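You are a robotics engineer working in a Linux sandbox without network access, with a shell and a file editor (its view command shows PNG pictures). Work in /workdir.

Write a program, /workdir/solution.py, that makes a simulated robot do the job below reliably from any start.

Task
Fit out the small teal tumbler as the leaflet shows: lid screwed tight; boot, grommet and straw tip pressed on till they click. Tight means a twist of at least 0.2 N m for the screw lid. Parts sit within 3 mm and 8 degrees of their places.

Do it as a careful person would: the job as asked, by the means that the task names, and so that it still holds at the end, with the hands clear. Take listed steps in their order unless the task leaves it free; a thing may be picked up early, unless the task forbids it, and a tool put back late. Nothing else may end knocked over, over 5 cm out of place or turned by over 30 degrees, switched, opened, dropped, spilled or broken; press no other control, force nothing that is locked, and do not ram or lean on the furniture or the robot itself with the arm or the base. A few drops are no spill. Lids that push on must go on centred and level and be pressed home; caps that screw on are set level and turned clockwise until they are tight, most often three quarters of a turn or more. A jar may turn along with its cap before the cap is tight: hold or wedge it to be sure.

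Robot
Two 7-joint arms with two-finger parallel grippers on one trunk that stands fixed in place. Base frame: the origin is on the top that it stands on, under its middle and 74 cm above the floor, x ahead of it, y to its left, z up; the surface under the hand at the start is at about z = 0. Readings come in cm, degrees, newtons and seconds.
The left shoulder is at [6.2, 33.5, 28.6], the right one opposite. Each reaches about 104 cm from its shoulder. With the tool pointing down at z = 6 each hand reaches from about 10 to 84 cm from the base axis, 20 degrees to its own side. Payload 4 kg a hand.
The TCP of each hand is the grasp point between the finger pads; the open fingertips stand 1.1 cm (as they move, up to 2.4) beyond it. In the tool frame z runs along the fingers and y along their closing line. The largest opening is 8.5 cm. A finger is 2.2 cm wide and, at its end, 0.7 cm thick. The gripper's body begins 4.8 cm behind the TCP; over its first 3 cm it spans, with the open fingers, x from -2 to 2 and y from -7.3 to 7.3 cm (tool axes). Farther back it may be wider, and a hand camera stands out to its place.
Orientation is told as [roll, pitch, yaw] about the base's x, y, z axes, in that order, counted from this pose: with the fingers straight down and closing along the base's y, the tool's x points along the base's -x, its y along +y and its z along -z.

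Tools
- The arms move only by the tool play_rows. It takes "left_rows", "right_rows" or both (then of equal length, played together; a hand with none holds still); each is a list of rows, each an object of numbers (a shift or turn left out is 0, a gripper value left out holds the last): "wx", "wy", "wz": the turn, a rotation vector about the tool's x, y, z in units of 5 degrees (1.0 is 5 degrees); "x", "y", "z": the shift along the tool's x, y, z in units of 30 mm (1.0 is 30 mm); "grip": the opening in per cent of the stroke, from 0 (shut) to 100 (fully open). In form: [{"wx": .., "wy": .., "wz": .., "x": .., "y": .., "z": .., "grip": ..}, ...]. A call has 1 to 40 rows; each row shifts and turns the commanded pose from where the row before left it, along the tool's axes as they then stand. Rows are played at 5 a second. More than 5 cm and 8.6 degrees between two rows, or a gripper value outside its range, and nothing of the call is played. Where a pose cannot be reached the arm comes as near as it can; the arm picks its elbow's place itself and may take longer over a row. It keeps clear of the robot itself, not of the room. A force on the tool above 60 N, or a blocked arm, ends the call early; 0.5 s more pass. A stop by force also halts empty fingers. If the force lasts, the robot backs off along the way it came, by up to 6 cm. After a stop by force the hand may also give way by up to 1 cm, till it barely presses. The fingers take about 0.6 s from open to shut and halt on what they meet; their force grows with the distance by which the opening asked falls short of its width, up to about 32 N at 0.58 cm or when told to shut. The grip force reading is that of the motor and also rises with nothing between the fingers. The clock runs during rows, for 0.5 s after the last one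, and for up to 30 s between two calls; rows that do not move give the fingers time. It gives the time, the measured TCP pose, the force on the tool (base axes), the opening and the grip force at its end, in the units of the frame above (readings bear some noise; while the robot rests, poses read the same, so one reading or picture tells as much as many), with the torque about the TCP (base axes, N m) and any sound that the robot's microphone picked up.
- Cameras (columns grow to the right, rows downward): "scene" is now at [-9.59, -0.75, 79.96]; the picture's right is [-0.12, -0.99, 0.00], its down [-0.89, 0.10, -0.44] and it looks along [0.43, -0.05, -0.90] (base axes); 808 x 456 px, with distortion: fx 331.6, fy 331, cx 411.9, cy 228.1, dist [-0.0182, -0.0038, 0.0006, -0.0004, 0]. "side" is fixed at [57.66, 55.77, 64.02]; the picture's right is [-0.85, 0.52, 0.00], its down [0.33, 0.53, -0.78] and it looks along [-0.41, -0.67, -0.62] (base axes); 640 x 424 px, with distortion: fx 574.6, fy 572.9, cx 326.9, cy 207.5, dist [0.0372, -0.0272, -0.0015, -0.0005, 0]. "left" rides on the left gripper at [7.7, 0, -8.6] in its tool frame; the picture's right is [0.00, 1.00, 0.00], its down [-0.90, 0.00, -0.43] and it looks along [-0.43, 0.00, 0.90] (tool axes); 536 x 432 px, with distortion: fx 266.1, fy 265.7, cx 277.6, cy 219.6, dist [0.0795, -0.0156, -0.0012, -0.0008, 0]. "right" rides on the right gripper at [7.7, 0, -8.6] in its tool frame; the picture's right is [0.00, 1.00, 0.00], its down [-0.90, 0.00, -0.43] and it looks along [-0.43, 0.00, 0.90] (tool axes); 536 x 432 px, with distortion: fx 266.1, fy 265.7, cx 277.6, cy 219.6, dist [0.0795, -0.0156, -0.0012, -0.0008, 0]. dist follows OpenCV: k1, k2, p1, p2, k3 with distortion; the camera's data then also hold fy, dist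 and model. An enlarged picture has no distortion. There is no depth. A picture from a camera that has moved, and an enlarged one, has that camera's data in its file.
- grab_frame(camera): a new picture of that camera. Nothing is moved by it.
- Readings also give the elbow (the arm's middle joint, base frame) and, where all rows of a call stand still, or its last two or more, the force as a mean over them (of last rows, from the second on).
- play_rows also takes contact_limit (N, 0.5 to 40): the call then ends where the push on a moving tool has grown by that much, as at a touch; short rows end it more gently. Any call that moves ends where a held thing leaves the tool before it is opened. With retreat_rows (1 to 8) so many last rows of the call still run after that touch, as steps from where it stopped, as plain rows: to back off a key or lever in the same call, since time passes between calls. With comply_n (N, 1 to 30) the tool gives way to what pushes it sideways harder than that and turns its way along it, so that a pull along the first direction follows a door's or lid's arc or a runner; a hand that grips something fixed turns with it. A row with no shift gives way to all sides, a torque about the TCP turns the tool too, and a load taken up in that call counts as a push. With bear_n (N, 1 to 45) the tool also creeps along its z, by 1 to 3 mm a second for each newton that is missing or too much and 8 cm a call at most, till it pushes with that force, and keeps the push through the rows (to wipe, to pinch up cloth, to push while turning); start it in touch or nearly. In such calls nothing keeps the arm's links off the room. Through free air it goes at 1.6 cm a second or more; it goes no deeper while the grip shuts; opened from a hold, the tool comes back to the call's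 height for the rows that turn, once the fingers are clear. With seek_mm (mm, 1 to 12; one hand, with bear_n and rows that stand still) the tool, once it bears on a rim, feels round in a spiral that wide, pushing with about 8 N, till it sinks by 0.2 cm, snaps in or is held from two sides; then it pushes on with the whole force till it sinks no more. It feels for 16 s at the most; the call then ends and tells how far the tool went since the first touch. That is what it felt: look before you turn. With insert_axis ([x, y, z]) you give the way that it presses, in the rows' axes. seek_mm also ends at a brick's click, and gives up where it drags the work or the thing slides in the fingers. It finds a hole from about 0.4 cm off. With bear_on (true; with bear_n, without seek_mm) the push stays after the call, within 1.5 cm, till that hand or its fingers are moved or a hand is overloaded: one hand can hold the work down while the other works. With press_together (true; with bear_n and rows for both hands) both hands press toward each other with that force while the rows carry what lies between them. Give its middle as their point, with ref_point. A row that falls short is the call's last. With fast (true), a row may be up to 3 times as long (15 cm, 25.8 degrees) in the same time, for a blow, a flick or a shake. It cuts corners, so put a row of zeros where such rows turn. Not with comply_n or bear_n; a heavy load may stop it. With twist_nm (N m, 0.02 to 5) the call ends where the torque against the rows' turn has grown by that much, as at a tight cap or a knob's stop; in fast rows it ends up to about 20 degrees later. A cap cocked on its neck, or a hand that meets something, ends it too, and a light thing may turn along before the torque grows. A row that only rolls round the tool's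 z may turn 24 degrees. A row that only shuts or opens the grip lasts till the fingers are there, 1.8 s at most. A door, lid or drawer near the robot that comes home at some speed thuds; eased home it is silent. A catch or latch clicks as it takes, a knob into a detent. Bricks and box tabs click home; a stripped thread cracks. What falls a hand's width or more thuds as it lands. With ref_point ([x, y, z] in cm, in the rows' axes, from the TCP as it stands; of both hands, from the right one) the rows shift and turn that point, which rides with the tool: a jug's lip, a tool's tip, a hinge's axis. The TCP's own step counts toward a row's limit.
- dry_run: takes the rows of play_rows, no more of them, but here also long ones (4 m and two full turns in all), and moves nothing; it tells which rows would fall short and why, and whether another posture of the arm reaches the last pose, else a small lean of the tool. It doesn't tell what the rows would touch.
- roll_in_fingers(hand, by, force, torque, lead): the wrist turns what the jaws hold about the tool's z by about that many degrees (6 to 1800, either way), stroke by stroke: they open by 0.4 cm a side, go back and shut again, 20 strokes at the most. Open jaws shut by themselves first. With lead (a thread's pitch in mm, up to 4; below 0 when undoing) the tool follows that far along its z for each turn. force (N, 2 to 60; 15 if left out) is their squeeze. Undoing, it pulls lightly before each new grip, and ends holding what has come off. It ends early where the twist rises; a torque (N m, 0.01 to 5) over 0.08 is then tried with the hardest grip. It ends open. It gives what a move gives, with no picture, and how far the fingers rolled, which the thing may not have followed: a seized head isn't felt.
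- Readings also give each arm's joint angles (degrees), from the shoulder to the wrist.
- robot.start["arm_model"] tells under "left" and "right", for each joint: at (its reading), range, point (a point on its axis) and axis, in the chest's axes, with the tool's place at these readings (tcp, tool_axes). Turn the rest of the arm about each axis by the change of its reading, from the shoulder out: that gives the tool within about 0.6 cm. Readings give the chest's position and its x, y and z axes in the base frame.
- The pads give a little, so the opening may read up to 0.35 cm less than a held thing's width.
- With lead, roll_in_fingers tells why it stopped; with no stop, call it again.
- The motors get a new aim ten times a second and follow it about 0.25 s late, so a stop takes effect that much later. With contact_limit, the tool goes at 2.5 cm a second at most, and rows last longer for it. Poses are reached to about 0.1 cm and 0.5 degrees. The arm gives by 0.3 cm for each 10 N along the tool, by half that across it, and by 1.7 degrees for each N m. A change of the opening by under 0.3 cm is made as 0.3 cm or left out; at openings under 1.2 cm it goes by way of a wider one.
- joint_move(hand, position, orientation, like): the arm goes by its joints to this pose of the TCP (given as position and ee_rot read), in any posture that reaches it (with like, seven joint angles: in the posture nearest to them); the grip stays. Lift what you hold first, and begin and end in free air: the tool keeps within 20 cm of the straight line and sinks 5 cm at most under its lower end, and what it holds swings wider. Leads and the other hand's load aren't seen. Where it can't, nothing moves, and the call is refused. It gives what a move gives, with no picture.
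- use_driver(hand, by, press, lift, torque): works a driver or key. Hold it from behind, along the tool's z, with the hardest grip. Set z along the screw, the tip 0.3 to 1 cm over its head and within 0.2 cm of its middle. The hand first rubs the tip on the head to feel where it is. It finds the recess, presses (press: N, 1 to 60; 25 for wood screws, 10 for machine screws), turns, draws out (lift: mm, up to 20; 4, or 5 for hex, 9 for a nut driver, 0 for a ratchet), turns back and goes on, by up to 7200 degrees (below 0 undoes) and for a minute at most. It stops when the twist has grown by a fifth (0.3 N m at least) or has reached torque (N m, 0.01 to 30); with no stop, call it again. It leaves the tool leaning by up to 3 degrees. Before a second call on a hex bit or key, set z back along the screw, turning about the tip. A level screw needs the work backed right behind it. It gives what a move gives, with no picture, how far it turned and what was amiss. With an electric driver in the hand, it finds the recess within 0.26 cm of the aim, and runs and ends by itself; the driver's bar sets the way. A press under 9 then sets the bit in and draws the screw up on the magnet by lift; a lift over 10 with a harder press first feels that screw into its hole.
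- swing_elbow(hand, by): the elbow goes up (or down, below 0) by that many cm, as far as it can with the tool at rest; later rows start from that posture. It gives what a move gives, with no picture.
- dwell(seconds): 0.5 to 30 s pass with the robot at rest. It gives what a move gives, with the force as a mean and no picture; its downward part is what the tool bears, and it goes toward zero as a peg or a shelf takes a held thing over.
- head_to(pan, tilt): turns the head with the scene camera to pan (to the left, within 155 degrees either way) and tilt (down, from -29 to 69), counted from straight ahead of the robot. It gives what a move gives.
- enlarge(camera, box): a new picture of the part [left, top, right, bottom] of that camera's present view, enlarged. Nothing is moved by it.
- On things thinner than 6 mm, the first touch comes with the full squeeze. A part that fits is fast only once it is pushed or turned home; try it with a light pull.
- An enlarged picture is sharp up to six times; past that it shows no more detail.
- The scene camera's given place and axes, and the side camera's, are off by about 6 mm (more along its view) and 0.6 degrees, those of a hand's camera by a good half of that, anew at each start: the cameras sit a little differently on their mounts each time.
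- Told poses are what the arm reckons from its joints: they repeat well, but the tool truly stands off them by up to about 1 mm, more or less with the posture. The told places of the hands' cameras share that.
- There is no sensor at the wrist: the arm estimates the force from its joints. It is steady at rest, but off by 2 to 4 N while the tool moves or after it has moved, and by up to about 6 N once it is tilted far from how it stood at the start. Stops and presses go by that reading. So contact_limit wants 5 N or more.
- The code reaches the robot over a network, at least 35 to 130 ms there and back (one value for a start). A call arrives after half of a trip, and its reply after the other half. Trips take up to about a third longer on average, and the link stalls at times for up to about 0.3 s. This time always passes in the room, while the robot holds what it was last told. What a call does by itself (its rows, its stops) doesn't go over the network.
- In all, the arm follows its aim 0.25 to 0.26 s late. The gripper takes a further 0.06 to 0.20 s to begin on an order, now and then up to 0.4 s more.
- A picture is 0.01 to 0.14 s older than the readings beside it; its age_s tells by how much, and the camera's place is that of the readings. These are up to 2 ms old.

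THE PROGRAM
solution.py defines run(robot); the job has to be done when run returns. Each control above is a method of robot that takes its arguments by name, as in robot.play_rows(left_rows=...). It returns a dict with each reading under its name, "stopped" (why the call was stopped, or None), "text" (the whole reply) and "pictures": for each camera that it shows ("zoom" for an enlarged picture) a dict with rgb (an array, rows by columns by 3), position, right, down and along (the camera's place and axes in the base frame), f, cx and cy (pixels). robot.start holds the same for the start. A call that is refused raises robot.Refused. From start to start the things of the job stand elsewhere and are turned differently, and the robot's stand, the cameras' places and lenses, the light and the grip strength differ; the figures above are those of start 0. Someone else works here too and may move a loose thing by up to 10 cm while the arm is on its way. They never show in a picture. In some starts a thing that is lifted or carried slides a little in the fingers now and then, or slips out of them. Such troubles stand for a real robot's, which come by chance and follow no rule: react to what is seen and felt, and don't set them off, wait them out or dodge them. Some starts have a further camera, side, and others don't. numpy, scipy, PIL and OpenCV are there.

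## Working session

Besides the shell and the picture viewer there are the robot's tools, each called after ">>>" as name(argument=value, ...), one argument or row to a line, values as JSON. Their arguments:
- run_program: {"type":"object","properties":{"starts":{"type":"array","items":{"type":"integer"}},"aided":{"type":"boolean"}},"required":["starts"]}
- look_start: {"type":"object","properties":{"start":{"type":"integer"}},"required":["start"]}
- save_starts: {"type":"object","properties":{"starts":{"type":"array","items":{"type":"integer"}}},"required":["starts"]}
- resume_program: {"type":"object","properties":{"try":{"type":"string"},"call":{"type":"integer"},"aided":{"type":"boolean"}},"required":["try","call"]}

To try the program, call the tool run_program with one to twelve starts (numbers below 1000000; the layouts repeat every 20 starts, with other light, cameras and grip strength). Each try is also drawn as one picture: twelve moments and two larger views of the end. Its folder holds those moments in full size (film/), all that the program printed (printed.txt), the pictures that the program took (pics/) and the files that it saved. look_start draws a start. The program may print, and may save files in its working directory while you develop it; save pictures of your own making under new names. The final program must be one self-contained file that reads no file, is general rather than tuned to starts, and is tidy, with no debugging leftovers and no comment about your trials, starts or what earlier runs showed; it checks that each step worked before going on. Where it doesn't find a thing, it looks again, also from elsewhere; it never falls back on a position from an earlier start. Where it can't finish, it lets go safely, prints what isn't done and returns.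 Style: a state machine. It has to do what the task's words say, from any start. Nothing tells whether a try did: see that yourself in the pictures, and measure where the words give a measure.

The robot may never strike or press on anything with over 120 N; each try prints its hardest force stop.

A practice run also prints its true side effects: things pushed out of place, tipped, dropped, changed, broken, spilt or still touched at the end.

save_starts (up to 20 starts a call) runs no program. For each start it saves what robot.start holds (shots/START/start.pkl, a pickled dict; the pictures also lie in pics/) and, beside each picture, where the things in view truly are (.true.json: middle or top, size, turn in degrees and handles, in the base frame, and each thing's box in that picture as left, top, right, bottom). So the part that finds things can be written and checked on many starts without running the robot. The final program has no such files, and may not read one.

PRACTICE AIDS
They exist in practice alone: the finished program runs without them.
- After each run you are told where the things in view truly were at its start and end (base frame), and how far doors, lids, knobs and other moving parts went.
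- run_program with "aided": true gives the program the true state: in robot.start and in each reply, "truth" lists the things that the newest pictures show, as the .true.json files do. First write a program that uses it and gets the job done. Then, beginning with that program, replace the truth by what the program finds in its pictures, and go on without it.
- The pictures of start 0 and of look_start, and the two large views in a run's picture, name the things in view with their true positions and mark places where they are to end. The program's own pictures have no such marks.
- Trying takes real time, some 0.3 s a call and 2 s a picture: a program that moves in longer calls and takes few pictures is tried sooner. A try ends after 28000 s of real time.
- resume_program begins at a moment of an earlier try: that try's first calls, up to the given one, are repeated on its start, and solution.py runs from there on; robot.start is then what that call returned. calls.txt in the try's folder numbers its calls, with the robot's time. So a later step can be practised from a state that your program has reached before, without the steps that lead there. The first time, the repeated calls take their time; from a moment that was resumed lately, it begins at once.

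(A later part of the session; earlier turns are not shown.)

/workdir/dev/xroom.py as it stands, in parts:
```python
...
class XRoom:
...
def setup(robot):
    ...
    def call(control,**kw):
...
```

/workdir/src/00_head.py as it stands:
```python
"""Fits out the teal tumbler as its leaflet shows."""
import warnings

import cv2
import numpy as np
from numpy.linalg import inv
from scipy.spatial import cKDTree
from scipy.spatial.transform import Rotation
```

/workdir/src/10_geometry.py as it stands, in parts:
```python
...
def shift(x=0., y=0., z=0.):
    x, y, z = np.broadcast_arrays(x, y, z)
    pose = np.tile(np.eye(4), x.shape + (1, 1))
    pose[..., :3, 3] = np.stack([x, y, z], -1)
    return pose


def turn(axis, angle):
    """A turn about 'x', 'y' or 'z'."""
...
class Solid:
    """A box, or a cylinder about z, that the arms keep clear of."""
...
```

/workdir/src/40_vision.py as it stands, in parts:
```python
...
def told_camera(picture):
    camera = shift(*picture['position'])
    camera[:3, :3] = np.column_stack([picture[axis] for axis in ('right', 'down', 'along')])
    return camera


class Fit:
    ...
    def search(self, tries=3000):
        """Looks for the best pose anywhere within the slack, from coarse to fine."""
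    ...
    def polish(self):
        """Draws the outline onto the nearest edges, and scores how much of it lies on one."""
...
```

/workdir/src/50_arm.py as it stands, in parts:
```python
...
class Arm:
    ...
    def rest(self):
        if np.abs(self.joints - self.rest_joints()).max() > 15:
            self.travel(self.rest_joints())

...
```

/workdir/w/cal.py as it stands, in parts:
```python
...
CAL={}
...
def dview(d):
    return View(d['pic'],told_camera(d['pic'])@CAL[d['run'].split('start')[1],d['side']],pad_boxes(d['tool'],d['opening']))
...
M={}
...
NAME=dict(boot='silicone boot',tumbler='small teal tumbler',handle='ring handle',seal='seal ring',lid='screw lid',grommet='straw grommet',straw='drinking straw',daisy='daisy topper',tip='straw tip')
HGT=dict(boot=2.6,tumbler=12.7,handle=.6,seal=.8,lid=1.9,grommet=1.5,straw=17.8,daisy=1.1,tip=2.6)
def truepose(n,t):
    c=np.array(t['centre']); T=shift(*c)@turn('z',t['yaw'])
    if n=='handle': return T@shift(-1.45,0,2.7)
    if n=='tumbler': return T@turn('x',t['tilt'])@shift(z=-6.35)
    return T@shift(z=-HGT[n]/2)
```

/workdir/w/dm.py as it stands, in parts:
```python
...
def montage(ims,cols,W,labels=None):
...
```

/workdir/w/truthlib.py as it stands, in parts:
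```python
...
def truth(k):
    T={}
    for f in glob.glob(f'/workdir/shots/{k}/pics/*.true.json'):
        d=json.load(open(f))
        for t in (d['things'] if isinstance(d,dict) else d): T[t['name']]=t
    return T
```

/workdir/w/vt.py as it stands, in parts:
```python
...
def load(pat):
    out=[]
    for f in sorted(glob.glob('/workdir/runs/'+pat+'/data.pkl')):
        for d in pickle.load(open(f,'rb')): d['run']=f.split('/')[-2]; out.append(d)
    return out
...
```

View /workdir/w/m.png

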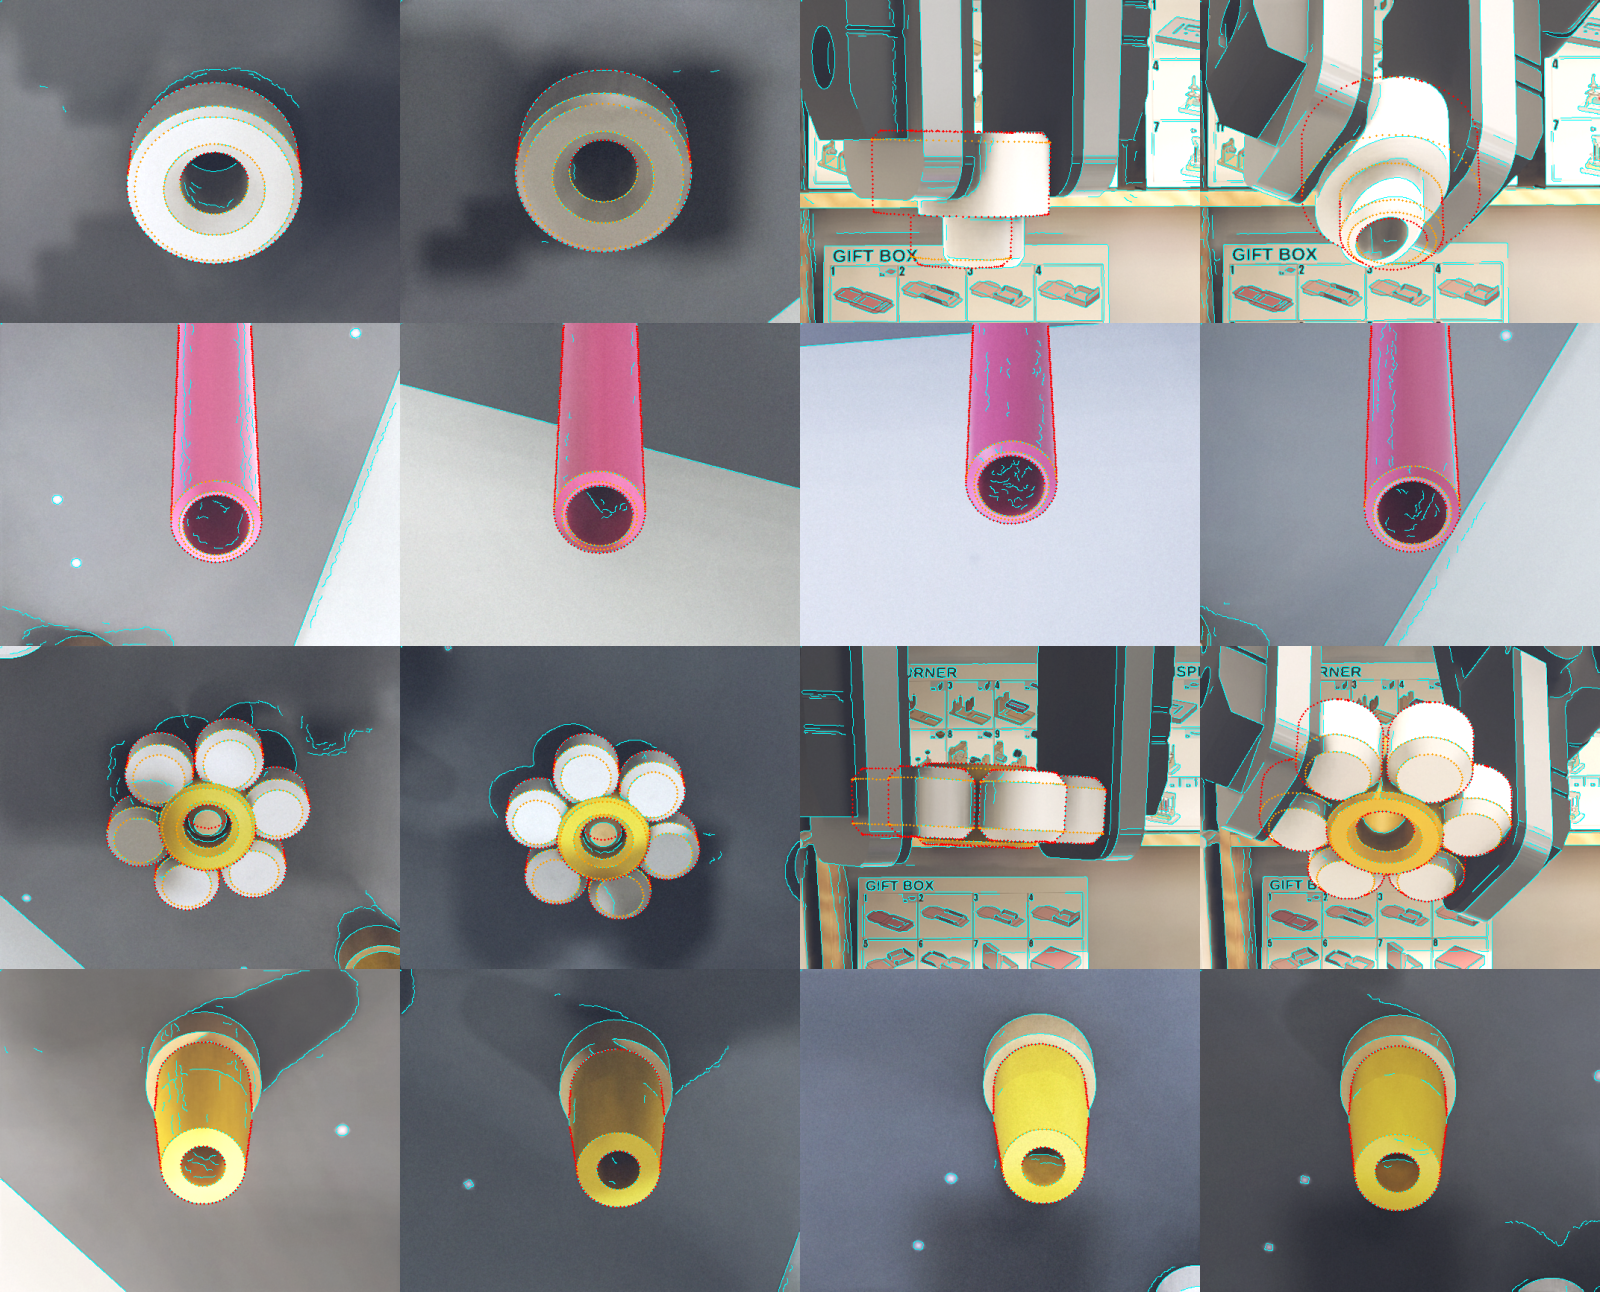

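```bash
cd /workdir/w; cat > t4.py <<'E'
from cal import *
D=load('016*')
TH=dict(boot=[3.27,2.44,.01,2.95,.12,.4],seal=[2.59,1.79,.85,.23,2.15,.15],lid=[2.98,1.89,.12,.71,.1,.4,2.6],grommet=[1.1,1.526,.102,.636,.613,.096,.431,.202],straw=[.403,.294,.072,17.8],daisy=[.9,1.107,.452,.122,.065,1.318,.623,.457,.152],tip=[.651,1.016,.523,2.626,.272,.42])
rows=[]
for n,th in TH.items():
    for d in D:
        if d['tag']==NAME[n]+' close' and d['truth'][NAME[n]]['tilt']==0:
            T=truepose(n,d['truth'][NAME[n]]); c=(T@[0,0,HGT[n]/2 if n!='straw' else 17.5,1])[:3]; v=dview(d)
            if n=='grommet': v.screens.append(Solid(shift(*c[:2],c[2]-5.2),(9,9,5)))
            f=Fit(M[n][0](*th),T,[v],shift(*c),[.3,.3,.3,.3,.3,3]).search().polish()
            e=f.step[:3]@d['tool'][:3,:3]
            print(n.ljust(8),d['run'][-1],d['side'][0],'tool-frame err',e.round(2),'base',f.step[:3].round(2),round(f.score,2),d['truth'][NAME[n]]['size'],d['truth'][NAME[n]]['centre'],d['truth'][NAME[n]]['foot_top_z'])
E
python3 t4.py | sort -k2,3
```

```text
tip      0 l tool-frame err [0.2  0.05 0.03] base [-0.05  0.2  -0.03] 0.98 [1.3, 1.3, 2.6] [22.1, -22.1, 3.9] [2.6, 5.2]
lid      0 r tool-frame err [ 0.13 -0.07 -0.02] base [0.01 0.15 0.02] 0.88 [5.8, 5.8, 1.9] [32.1, -15.8, 2.8] [1.8, 3.7]
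tip      3 l tool-frame err [0.17 0.05 0.04] base [ 0.17 -0.05 -0.04] 0.96 [1.3, 1.3, 2.6] [17.7, -26.1, 3.9] [2.6, 5.2]
tip      4 l tool-frame err [ 0.14  0.01 -0.01] base [-0.08 -0.12  0.01] 0.97 [1.3, 1.3, 2.6] [24.0, -35.8, 3.9] [2.6, 5.2]
tip      7 l tool-frame err [ 0.15  0.11 -0.03] base [-0.17 -0.08  0.03] 0.98 [1.3, 1.3, 2.6] [23.7, -31.2, 3.9] [2.6, 5.2]
lid      7 r tool-frame err [ 0.14 -0.06 -0.01] base [0.01 0.15 0.01] 0.84 [5.8, 5.8, 1.9] [31.5, -20.5, 2.8] [1.8, 3.7]
boot     0 r tool-frame err [ 0.09  0.02 -0.04] base [-0.09  0.02  0.04] 0.84 [6.4, 6.4, 2.6] [21.5, -1.5, 1.3] [0.0, 2.6]
seal     0 r tool-frame err [ 0.15 -0.09 -0.  ] base [-0.09  0.15  0.  ] 0.95 [5.1, 5.1, 0.8] [20.3, 25.0, 2.9] [2.5, 3.4]
boot     3 r tool-frame err [-0.11  0.02 -0.07] base [0.11 0.02 0.07] 0.81 [6.4, 6.4, 2.6] [18.8, -4.2, 1.3] [0.0, 2.6]
seal     3 r tool-frame err [-0.01 -0.02  0.01] base [ 0.02 -0.   -0.01] 0.9 [5.1, 5.1, 0.8] [20.2, 22.1, 2.9] [2.5, 3.4]
boot     4 r tool-frame err [ 0.13 -0.   -0.  ] base [-0.13 -0.    0.  ] 0.85 [6.4, 6.4, 2.6] [24.0, -10.7, 1.3] [0.0, 2.6]
seal     4 r tool-frame err [ 0.13 -0.06  0.03] base [-0.12  0.08 -0.03] 0.92 [5.1, 5.1, 0.8] [23.5, 15.1, 2.9] [2.5, 3.4]
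boot     7 r tool-frame err [ 0.09  0.03 -0.06] base [-0.09  0.03  0.06] 0.84 [6.4, 6.4, 2.6] [21.5, -4.1, 1.3] [0.0, 2.6]
seal     7 r tool-frame err [ 0.11 -0.06 -0.01] base [-0.1   0.06  0.01] 0.93 [5.1, 5.1, 0.8] [23.2, 18.9, 2.9] [2.5, 3.4]
daisy    0 r tool-frame err [ 0.07 -0.02 -0.01] base [0.05 0.06 0.01] 0.84 [3.8, 3.5, 1.1] [23.8, -16.8, 3.2] [2.6, 3.7]
straw    0 r tool-frame err [ 0.12 -0.01 -0.09] base [0.12 0.01 0.09] 0.96 [0.8, 0.8, 17.8] [32.9, -24.4, 9.1] [0.2, 18.0]
daisy    3 l tool-frame err [-0.09  0.04  0.06] base [ 0.09  0.04 -0.06] 0.83 [3.8, 3.5, 1.1] [19.2, -20.8, 3.2] [2.6, 3.7]
straw    3 r tool-frame err [-0.04 -0.05 -0.04] base [ 0.04 -0.05  0.04] 0.86 [0.8, 0.8, 17.8] [28.6, -28.1, 9.1] [0.2, 18.0]
daisy    4 l tool-frame err [0.17 0.04 0.02] base [-0.12 -0.13 -0.02] 0.8 [3.8, 3.5, 1.1] [23.6, -30.3, 3.2] [2.6, 3.7]
straw    4 r tool-frame err [ 0.02 -0.11  0.22] base [-0.11  0.03 -0.22] 0.95 [0.8, 0.8, 17.8] [34.9, -33.9, 9.1] [0.2, 18.0]
daisy    7 l tool-frame err [ 0.26  0.05 -0.  ] base [-0.26  0.05  0.  ] 0.83 [3.8, 3.5, 1.1] [23.5, -25.7, 3.2] [2.6, 3.7]
straw    7 r tool-frame err [-0.01 -0.04 -0.06] base [-0.03  0.03  0.06] 0.97 [0.8, 0.8, 17.8] [34.7, -29.7, 9.1] [0.2, 18.0]
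grommet  0 r tool-frame err [ 0.16 -0.01  0.01] base [-0.01  0.16 -0.01] 0.88 [2.1, 2.1, 1.5] [25.4, -11.6, 2.0] [1.2, 2.7]
grommet  3 r tool-frame err [ 0.   -0.08 -0.01] base [ 0.04 -0.07  0.01] 0.89 [2.1, 2.1, 1.5] [20.7, -15.5, 2.0] [1.2, 2.7]
grommet  4 r tool-frame err [ 0.18 -0.05  0.03] base [-0.13 -0.14 -0.03] 0.76 [2.1, 2.1, 1.5] [25.7, -19.9, 0.8] [0.0, 1.5]
grommet  7 l tool-frame err [ 0.26 -0.06  0.  ] base [-0.19  0.2  -0.  ] 0.86 [2.1, 2.1, 1.5] [23.3, -20.2, 2.0] [1.2, 2.7]
```

```bash
cd /workdir/w; cat > t5.py <<'E'
from cal import *
D=[d for d in load('016*') if d['tag']=='fingers']
A=[]
for d in D[::3]:
    c=inv(d['tool'])@told_camera(d['pic']); K=CAL[d['run'].split('start')[1],d['side']]; c2=c@K
    A.append(np.r_[c[:3,3],c2[:3,3]-c[:3,3],np.degrees(Rotation.from_matrix(c2[:3,:3]@c[:3,:3].T).as_rotvec())]); print(d['run'],d['side'],A[-1],d['pic']['f'])
print(np.mean(A,0),np.std(A,0))
E
python3 t5.py
```

```text
016_start0 left [ 7.6   -0.052 -8.534  0.205  0.275 -0.289  0.473  0.648  0.218] 437.8
016_start0 right [ 7.67  -0.04  -8.657  0.079  0.02  -0.062  0.412  0.468  0.075] 437.8
016_start3 left [ 7.72  -0.033 -8.547  0.401 -0.095 -0.714 -0.332  0.762  0.368] 437.8
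016_start3 right [ 7.75   0.005 -8.667 -0.167  0.003  0.13   0.092  0.293 -0.171] 437.8
016_start4 left [ 7.66   0.093 -8.577  0.277 -0.481 -0.326  0.061  0.317  0.239] 437.8
016_start4 right [ 7.645  0.057 -8.653 -0.253 -0.114  0.08  -0.235  0.147  0.235] 437.8
016_start7 left [ 7.62  -0.004 -8.5    0.206  0.146  0.079  0.14   0.128  0.032] 437.8
016_start7 right [ 7.63  -0.02  -8.673 -0.302 -0.022  0.455  0.028  0.209  0.202] 437.8
[ 7.662  0.001 -8.601  0.056 -0.033 -0.081  0.08   0.372  0.15 ] [0.048 0.047 0.065 0.247 0.207 0.333 0.26  0.219 0.155]
```

```bash
cd /workdir/w; time python3 t3.py tumbler handle
```

```text
theta [ 2.904 10.55   0.216  0.011  2.603 12.738  2.205  0.138] 
   sd [0.006 0.03  0.035 0.017 0.013 0.03  0.073 0.049] rms 0.57 scores [0.82 0.83 0.76 0.92]
tumbler [[-0.15, -0.01, -0.01], [0.07, -0.0, 0.01], [-0.21, -0.09, -0.04], [-0.08, 0.06, -0.02]]
theta [ 3.123  2.636  0.746  0.096  5.474  0.394 -0.268 -4.117  4.688 -5.703] 
   sd [0.009 0.007 0.027 0.029 0.015 0.004 0.051 0.078 0.028 0.066] rms 0.52 scores [0.86 0.85 0.81 0.8 ]
handle [[-0.2, 0.01, -0.01], [-0.03, -0.06, 0.0], [-0.28, -0.08, -0.03], [-0.21, 0.1, -0.01]]
real	0m4.138s
user	0m4.226s
sys	0m0.124s
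```

View /workdir/w/m.png

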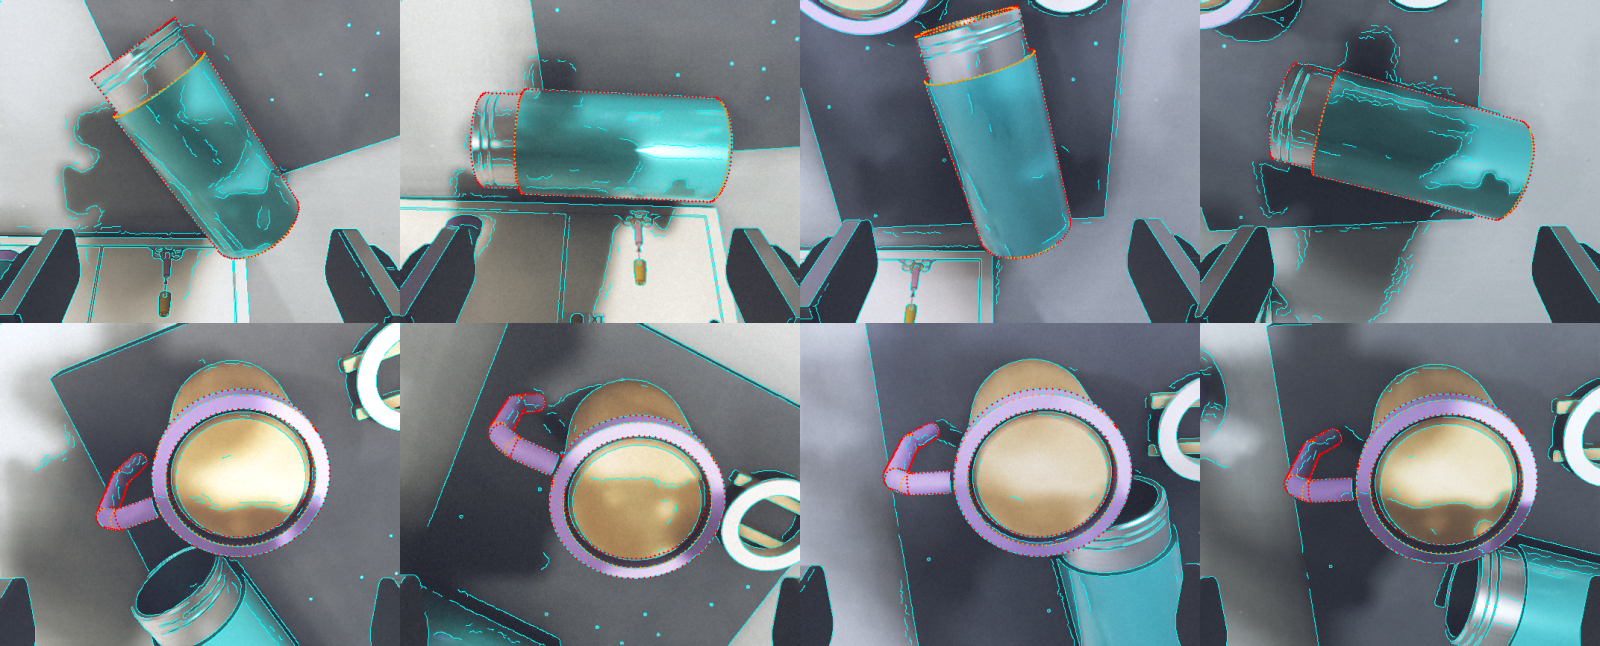

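```bash
cd /workdir/runs; for r in 005 006 007 008 009 012 013 014 015; do echo $r: $(ls ${r}_start0/pics | grep png | tr '\n' ' '); done; cat ../w/dm.py; cat ../w/truthlib.py; head -40 009_start0/calls.txt | cut -c1-150
```

```text
005: 000_left.png 000_right.png 000_scene.png 000_side.png 005_left.png 008_left.png 011_scene.png 015_right.png 016_zoom.png 017_side.png 018_scene.png 021_right.png 025_left.png 027_right.png 029_right.png 031_side.png 033_side.png 044_side.png 047_right.png
006: 048_right.png 053_left.png 055_left.png 058_left.png 061_zoom.png 067_zoom.png
007: 049_right.png
008: 049_right.png 064_zoom.png 066_zoom.png 067_zoom.png 070_zoom.png 083_zoom.png 092_zoom.png 100_zoom.png 102_zoom.png 104_zoom.png 117_zoom.png 119_zoom.png 124_zoom.png 129_zoom.png 133_zoom.png 135_zoom.png 141_zoom.png 148_zoom.png 150_zoom.png 152_zoom.png 164_zoom.png 166_zoom.png 170_zoom.png 177_zoom.png 184_zoom.png 186_zoom.png 188_zoom.png 199_zoom.png 201_zoom.png
009: 130_zoom.png 134_zoom.png 136_zoom.png 142_zoom.png 144_zoom.png 148_zoom.png 155_zoom.png 162_zoom.png 164_zoom.png 167_zoom.png 178_zoom.png 180_zoom.png
012: 225_right.png 232_right.png 245_right.png 246_side.png 248_right.png 250_right.png 252_right.png 256_right.png 263_right.png
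013: 264_right.png 270_zoom.png 274_zoom.png 278_zoom.png 283_zoom.png 285_zoom.png 287_zoom.png 297_zoom.png 301_zoom.png 314_zoom.png 317_zoom.png
014: 319_zoom.png 323_zoom.png 324_zoom.png 325_zoom.png 331_zoom.png 332_zoom.png 335_zoom.png 337_zoom.png 339_zoom.png 341_zoom.png 348_zoom.png
015: 350_zoom.png 354_zoom.png 359_zoom.png 362_zoom.png 367_zoom.png 369_zoom.png 371_zoom.png 381_zoom.png 383_zoom.png 385_zoom.png 388_zoom.png 398_zoom.png 402_zoom.png 411_zoom.png 413_zoom.png 415_zoom.png 423_zoom.png 427_zoom.png
import pickle,sys,cv2,numpy as np,glob,re
def montage(ims,cols,W,labels=None):
    out=[]
    for i,m in enumerate(ims):
        m=cv2.resize(np.ascontiguousarray(m),(W,int(m.shape[0]*W/m.shape[1])),interpolation=cv2.INTER_AREA)
        if labels: cv2.putText(m,labels[i],(3,14),0,0.45,(255,0,0),1)
        out.append(m)
    H=max(m.shape[0] for m in out); out=[np.pad(m,((0,H-m.shape[0]),(0,0),(0,0))) for m in out]
    while len(out)%cols: out.append(np.zeros_like(out[0]))
    cv2.imwrite('/workdir/w/m.png',np.vstack([np.hstack(out[i:i+cols]) for i in range(0,len(out),cols)])[...,::-1])
if __name__=='__main__':
    pat,tag,cols,W=sys.argv[1:5]; ims=[];lab=[]
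    for f in sorted(glob.glob(pat+'/data.pkl')):
        for d in pickle.load(open(f,'rb')):
            if re.search(tag,d['tag']): ims.append(d['pic']['rgb']); lab.append(f.split('start')[1].split('/')[0]+' '+d['tag'])
    montage(ims,int(cols),int(W),lab)
import json,glob,numpy as np
def truth(k):
    T={}
    for f in glob.glob(f'/workdir/shots/{k}/pics/*.true.json'):
        d=json.load(open(f))
        for t in (d['things'] if isinstance(d,dict) else d): T[t['name']]=t
    return T
1 3.8 s play_rows
2 8.0 s play_rows
3 9.6 s play_rows
4 9.6 s grab_frame
5 11.0 s play_rows
6 12.7 s play_rows
7 12.8 s grab_frame
8 14.8 s play_rows
9 14.8 s grab_frame
10 17.8 s play_rows
11 20.2 s play_rows
12 20.3 s grab_frame
13 20.4 s enlarge
14 20.5 s grab_frame
15 20.6 s grab_frame
16 21.9 s play_rows
17 23.6 s play_rows
18 23.7 s grab_frame
19 24.9 s play_rows
20 26.4 s play_rows
21 26.5 s grab_frame
22 29.9 s play_rows
23 30.0 s grab_frame
24 31.4 s play_rows
25 31.5 s grab_frame
26 31.6 s grab_frame
27 34.7 s play_rows
28 34.7 s grab_frame
29 35.9 s play_rows
30 37.1 s play_rows
31 38.3 s play_rows
32 39.5 s play_rows
33 40.6 s play_rows
34 41.8 s play_rows
35 43.0 s play_rows
36 44.2 s play_rows
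37 44.3 s grab_frame
38 46.4 s play_rows
39 47.9 s play_rows
40 48.0 s grab_frame
```

```bash
cd /workdir/w; cat > pm.py <<'E'
import sys,cv2,glob
from dm import montage
cols,W=int(sys.argv[1]),int(sys.argv[2]); ims=[];lab=[]
for a in sys.argv[3:]:
    r,ids=a.split(':')
    for i in ids.split(','):
        f=glob.glob(f'/workdir/runs/{r}*/pics/{int(i):03d}_*.png')[0]; ims.append(cv2.imread(f)[...,::-1]); lab.append(r+':'+i)
montage(ims,cols,W,lab)
E
python3 pm.py 6 268 006:61,67 008:83,92,100,102,104 009:130,134,136,142,144,148,155,164,178,180 013:270,297,301,314,317 014:319,335,337,339,348 015:381,383,385,398,411,413,415,423,427
```

```text
(no output)
```

View /workdir/w/m.png

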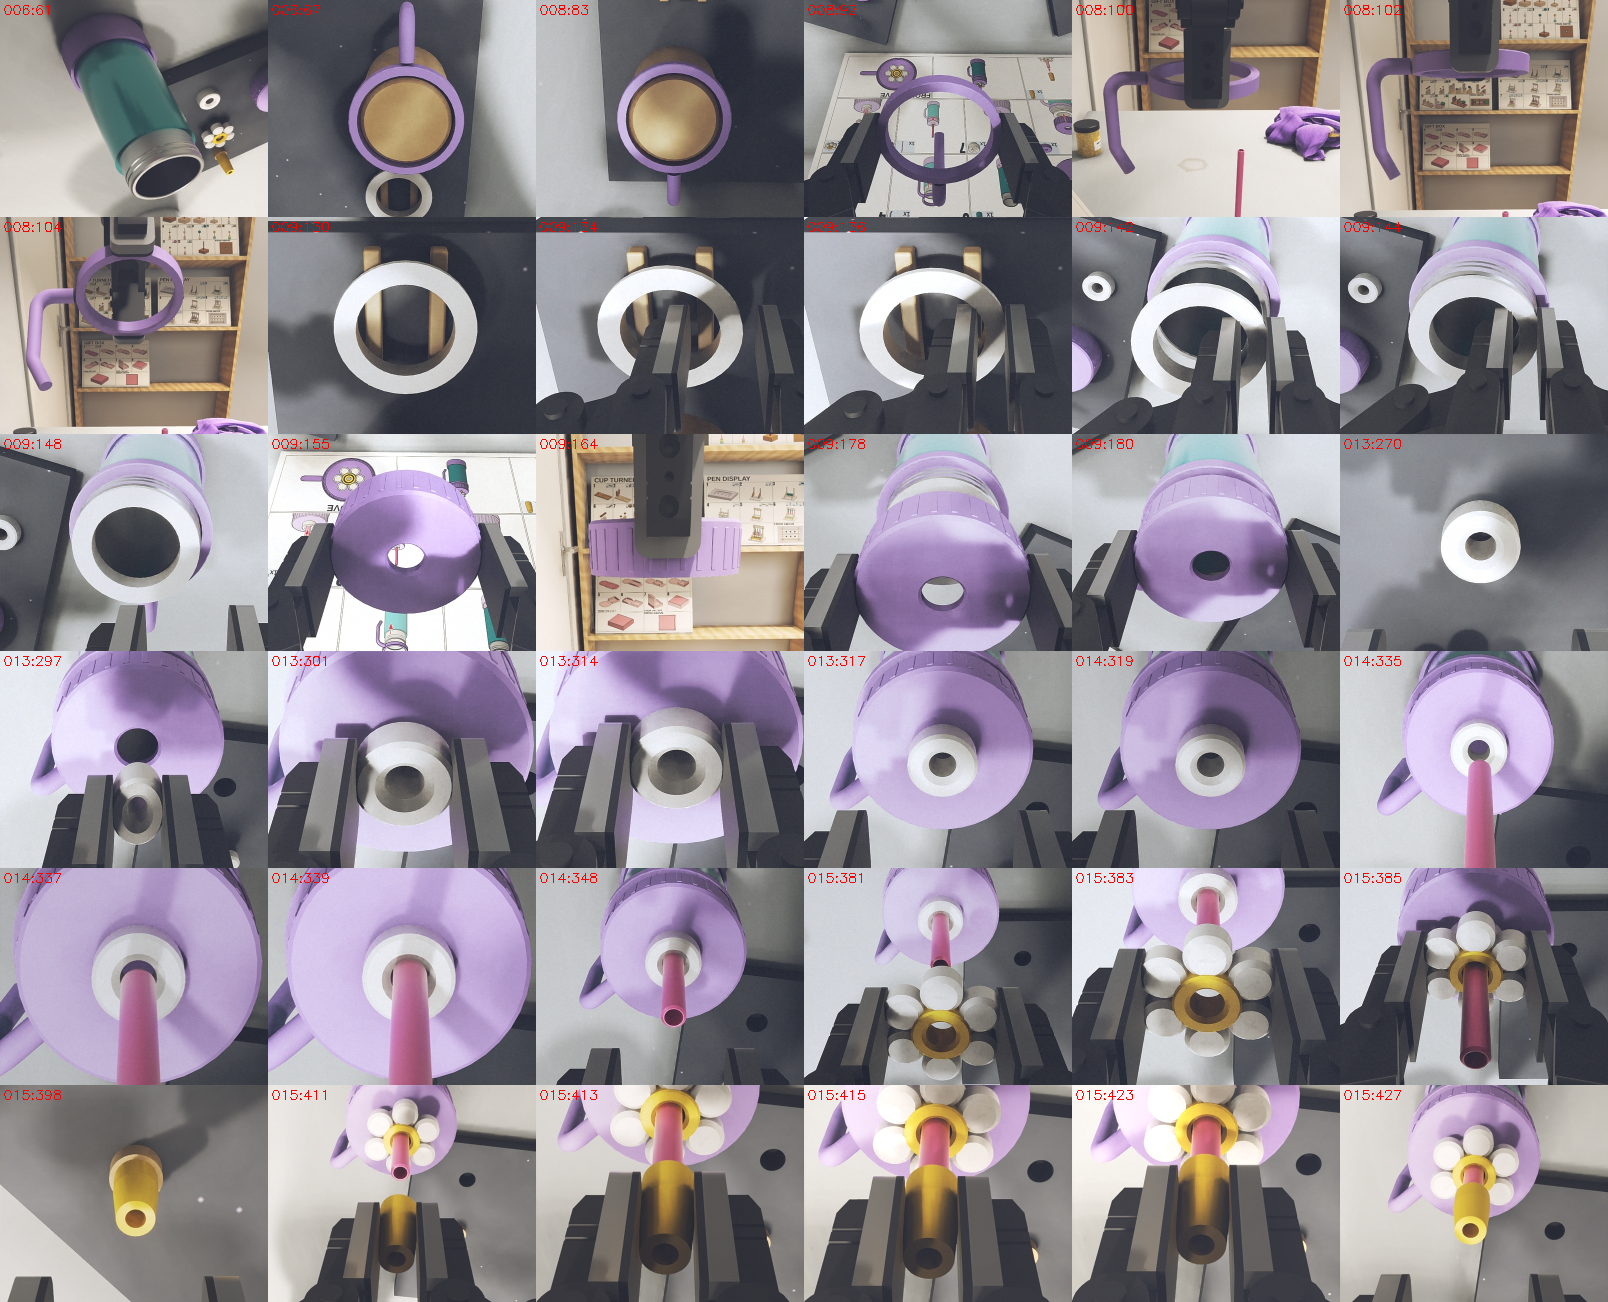

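```bash
cd /workdir; cat > dev/collect2.py <<'E'
import pickle,io,contextlib
def run(robot):
  with contextlib.redirect_stdout(io.StringIO()):
    link,room,L,R=setup(robot); Tr=room.T; data=[]
    room.solids=lambda: [Solid(shift(25,0,9),(25,50,9)),Solid(shift(44,0,0)@turn('y',32)@shift(5,0,16),(5,36,16))]
    def keep(tag,r,arm=None,cam='zoom'):
        d=dict(tag=tag,pic=r['pictures'][cam],truth=dict(Tr))
        if arm: d.update(side=arm.side,tool=arm.pose,opening=arm.opening)
        data.append(d)
    for a in (L,R): a.rest()
    link.call('head_to',pan=0,tilt=64)
    r=link.call('grab_frame',camera='scene'); keep('scene',r,cam='scene'); c=r['pictures']['scene']
    for y in (21,-21):
        d=np.array([29,y,2])-c['position']; z=d@c['along']; u=c['cx']+c['f']*(d@c['right'])/z; v=c['cy']+c['f']*(d@c['down'])/z; hw=c['f']*35/z
        keep('tile',link.call('enlarge',camera='scene',box=[int(u-hw),int(v-hw*.564),int(u+hw),int(v+hw*.564)]))
    pickle.dump(data,open('data.pkl','wb'))
E
cat src/00_head.py src/10_geometry.py src/20_kinematics.py src/50_arm.py dev/xroom.py dev/collect2.py > solution.py; python3 -c "import solution"; cd w; python3 - <<'E'
from truthlib import *
for k in range(20):
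    T=truth(k); l=[t for n,t in T.items() if 'leaflet' in n.lower() or 'sheet' in n.lower() or 'instruct' in n.lower()]
    print(k,[(t['name'],t['centre'],t['size'],t['yaw'],t['tilt']) for t in l][:2] if k<20 else '')
print(list(truth(0)))
E
```

```text
0 [('tumbler leaflet', [54.3, -0.3, 13.3], [42.0, 19.3, 26.5], -91.0, 0)]
1 [('tumbler leaflet', [54.2, 3.2, 13.3], [42.0, 19.3, 26.5], -92.0, 0)]
2 [('tumbler leaflet', [59.0, -11.1, 13.3], [42.0, 19.3, 26.5], -90.0, 0)]
3 [('tumbler leaflet', [51.0, -2.0, 13.3], [42.0, 19.3, 26.5], -92.0, 0)]
4 [('tumbler leaflet', [53.2, -10.2, 13.3], [42.0, 19.3, 26.5], -91.0, 0)]
5 [('tumbler leaflet', [53.7, -3.3, 13.3], [42.0, 19.3, 26.5], -85.0, 0)]
6 [('tumbler leaflet', [52.8, -10.6, 13.3], [42.0, 19.3, 26.5], -90.0, 0)]
7 [('tumbler leaflet', [54.4, -15.0, 13.3], [42.0, 19.3, 26.5], -96.0, 0)]
8 [('tumbler leaflet', [53.1, -4.5, 13.3], [42.0, 19.3, 26.5], -88.0, 0)]
9 [('tumbler leaflet', [61.5, 12.9, 13.3], [42.0, 19.3, 26.5], -92.0, 0)]
10 [('tumbler leaflet', [59.3, -9.8, 13.3], [42.0, 19.3, 26.5], -83.0, 0)]
11 [('tumbler leaflet', [56.6, -5.5, 13.3], [42.0, 19.3, 26.5], -91.0, 0)]
12 [('tumbler leaflet', [56.8, -0.9, 13.3], [42.0, 19.3, 26.5], -91.0, 0)]
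13 [('tumbler leaflet', [55.6, 1.3, 13.3], [42.0, 19.3, 26.5], -89.0, 0)]
14 [('tumbler leaflet', [50.3, 10.4, 13.3], [42.0, 19.3, 26.5], -88.0, 0)]
15 [('tumbler leaflet', [56.0, -0.6, 13.3], [42.0, 19.3, 26.5], -89.0, 0)]
16 [('tumbler leaflet', [56.4, -4.3, 13.3], [42.0, 19.3, 26.5], -92.0, 0)]
17 [('tumbler leaflet', [61.9, 1.8, 13.3], [42.0, 19.3, 26.5], -90.0, 0)]
18 [('tumbler leaflet', [60.8, -6.3, 13.3], [42.0, 19.3, 26.5], -91.0, 0)]
19 [('tumbler leaflet', [54.3, 1.4, 13.3], [42.0, 19.3, 26.5], -84.0, 0)]
['silicone boot', 'ring handle', 'seal ring', 'drinking straw', 'daisy topper', 'small teal tumbler', 'screw lid', 'straw grommet', 'straw tip', 'tumbler leaflet', 'cup parts board', 'lid parts board']
```

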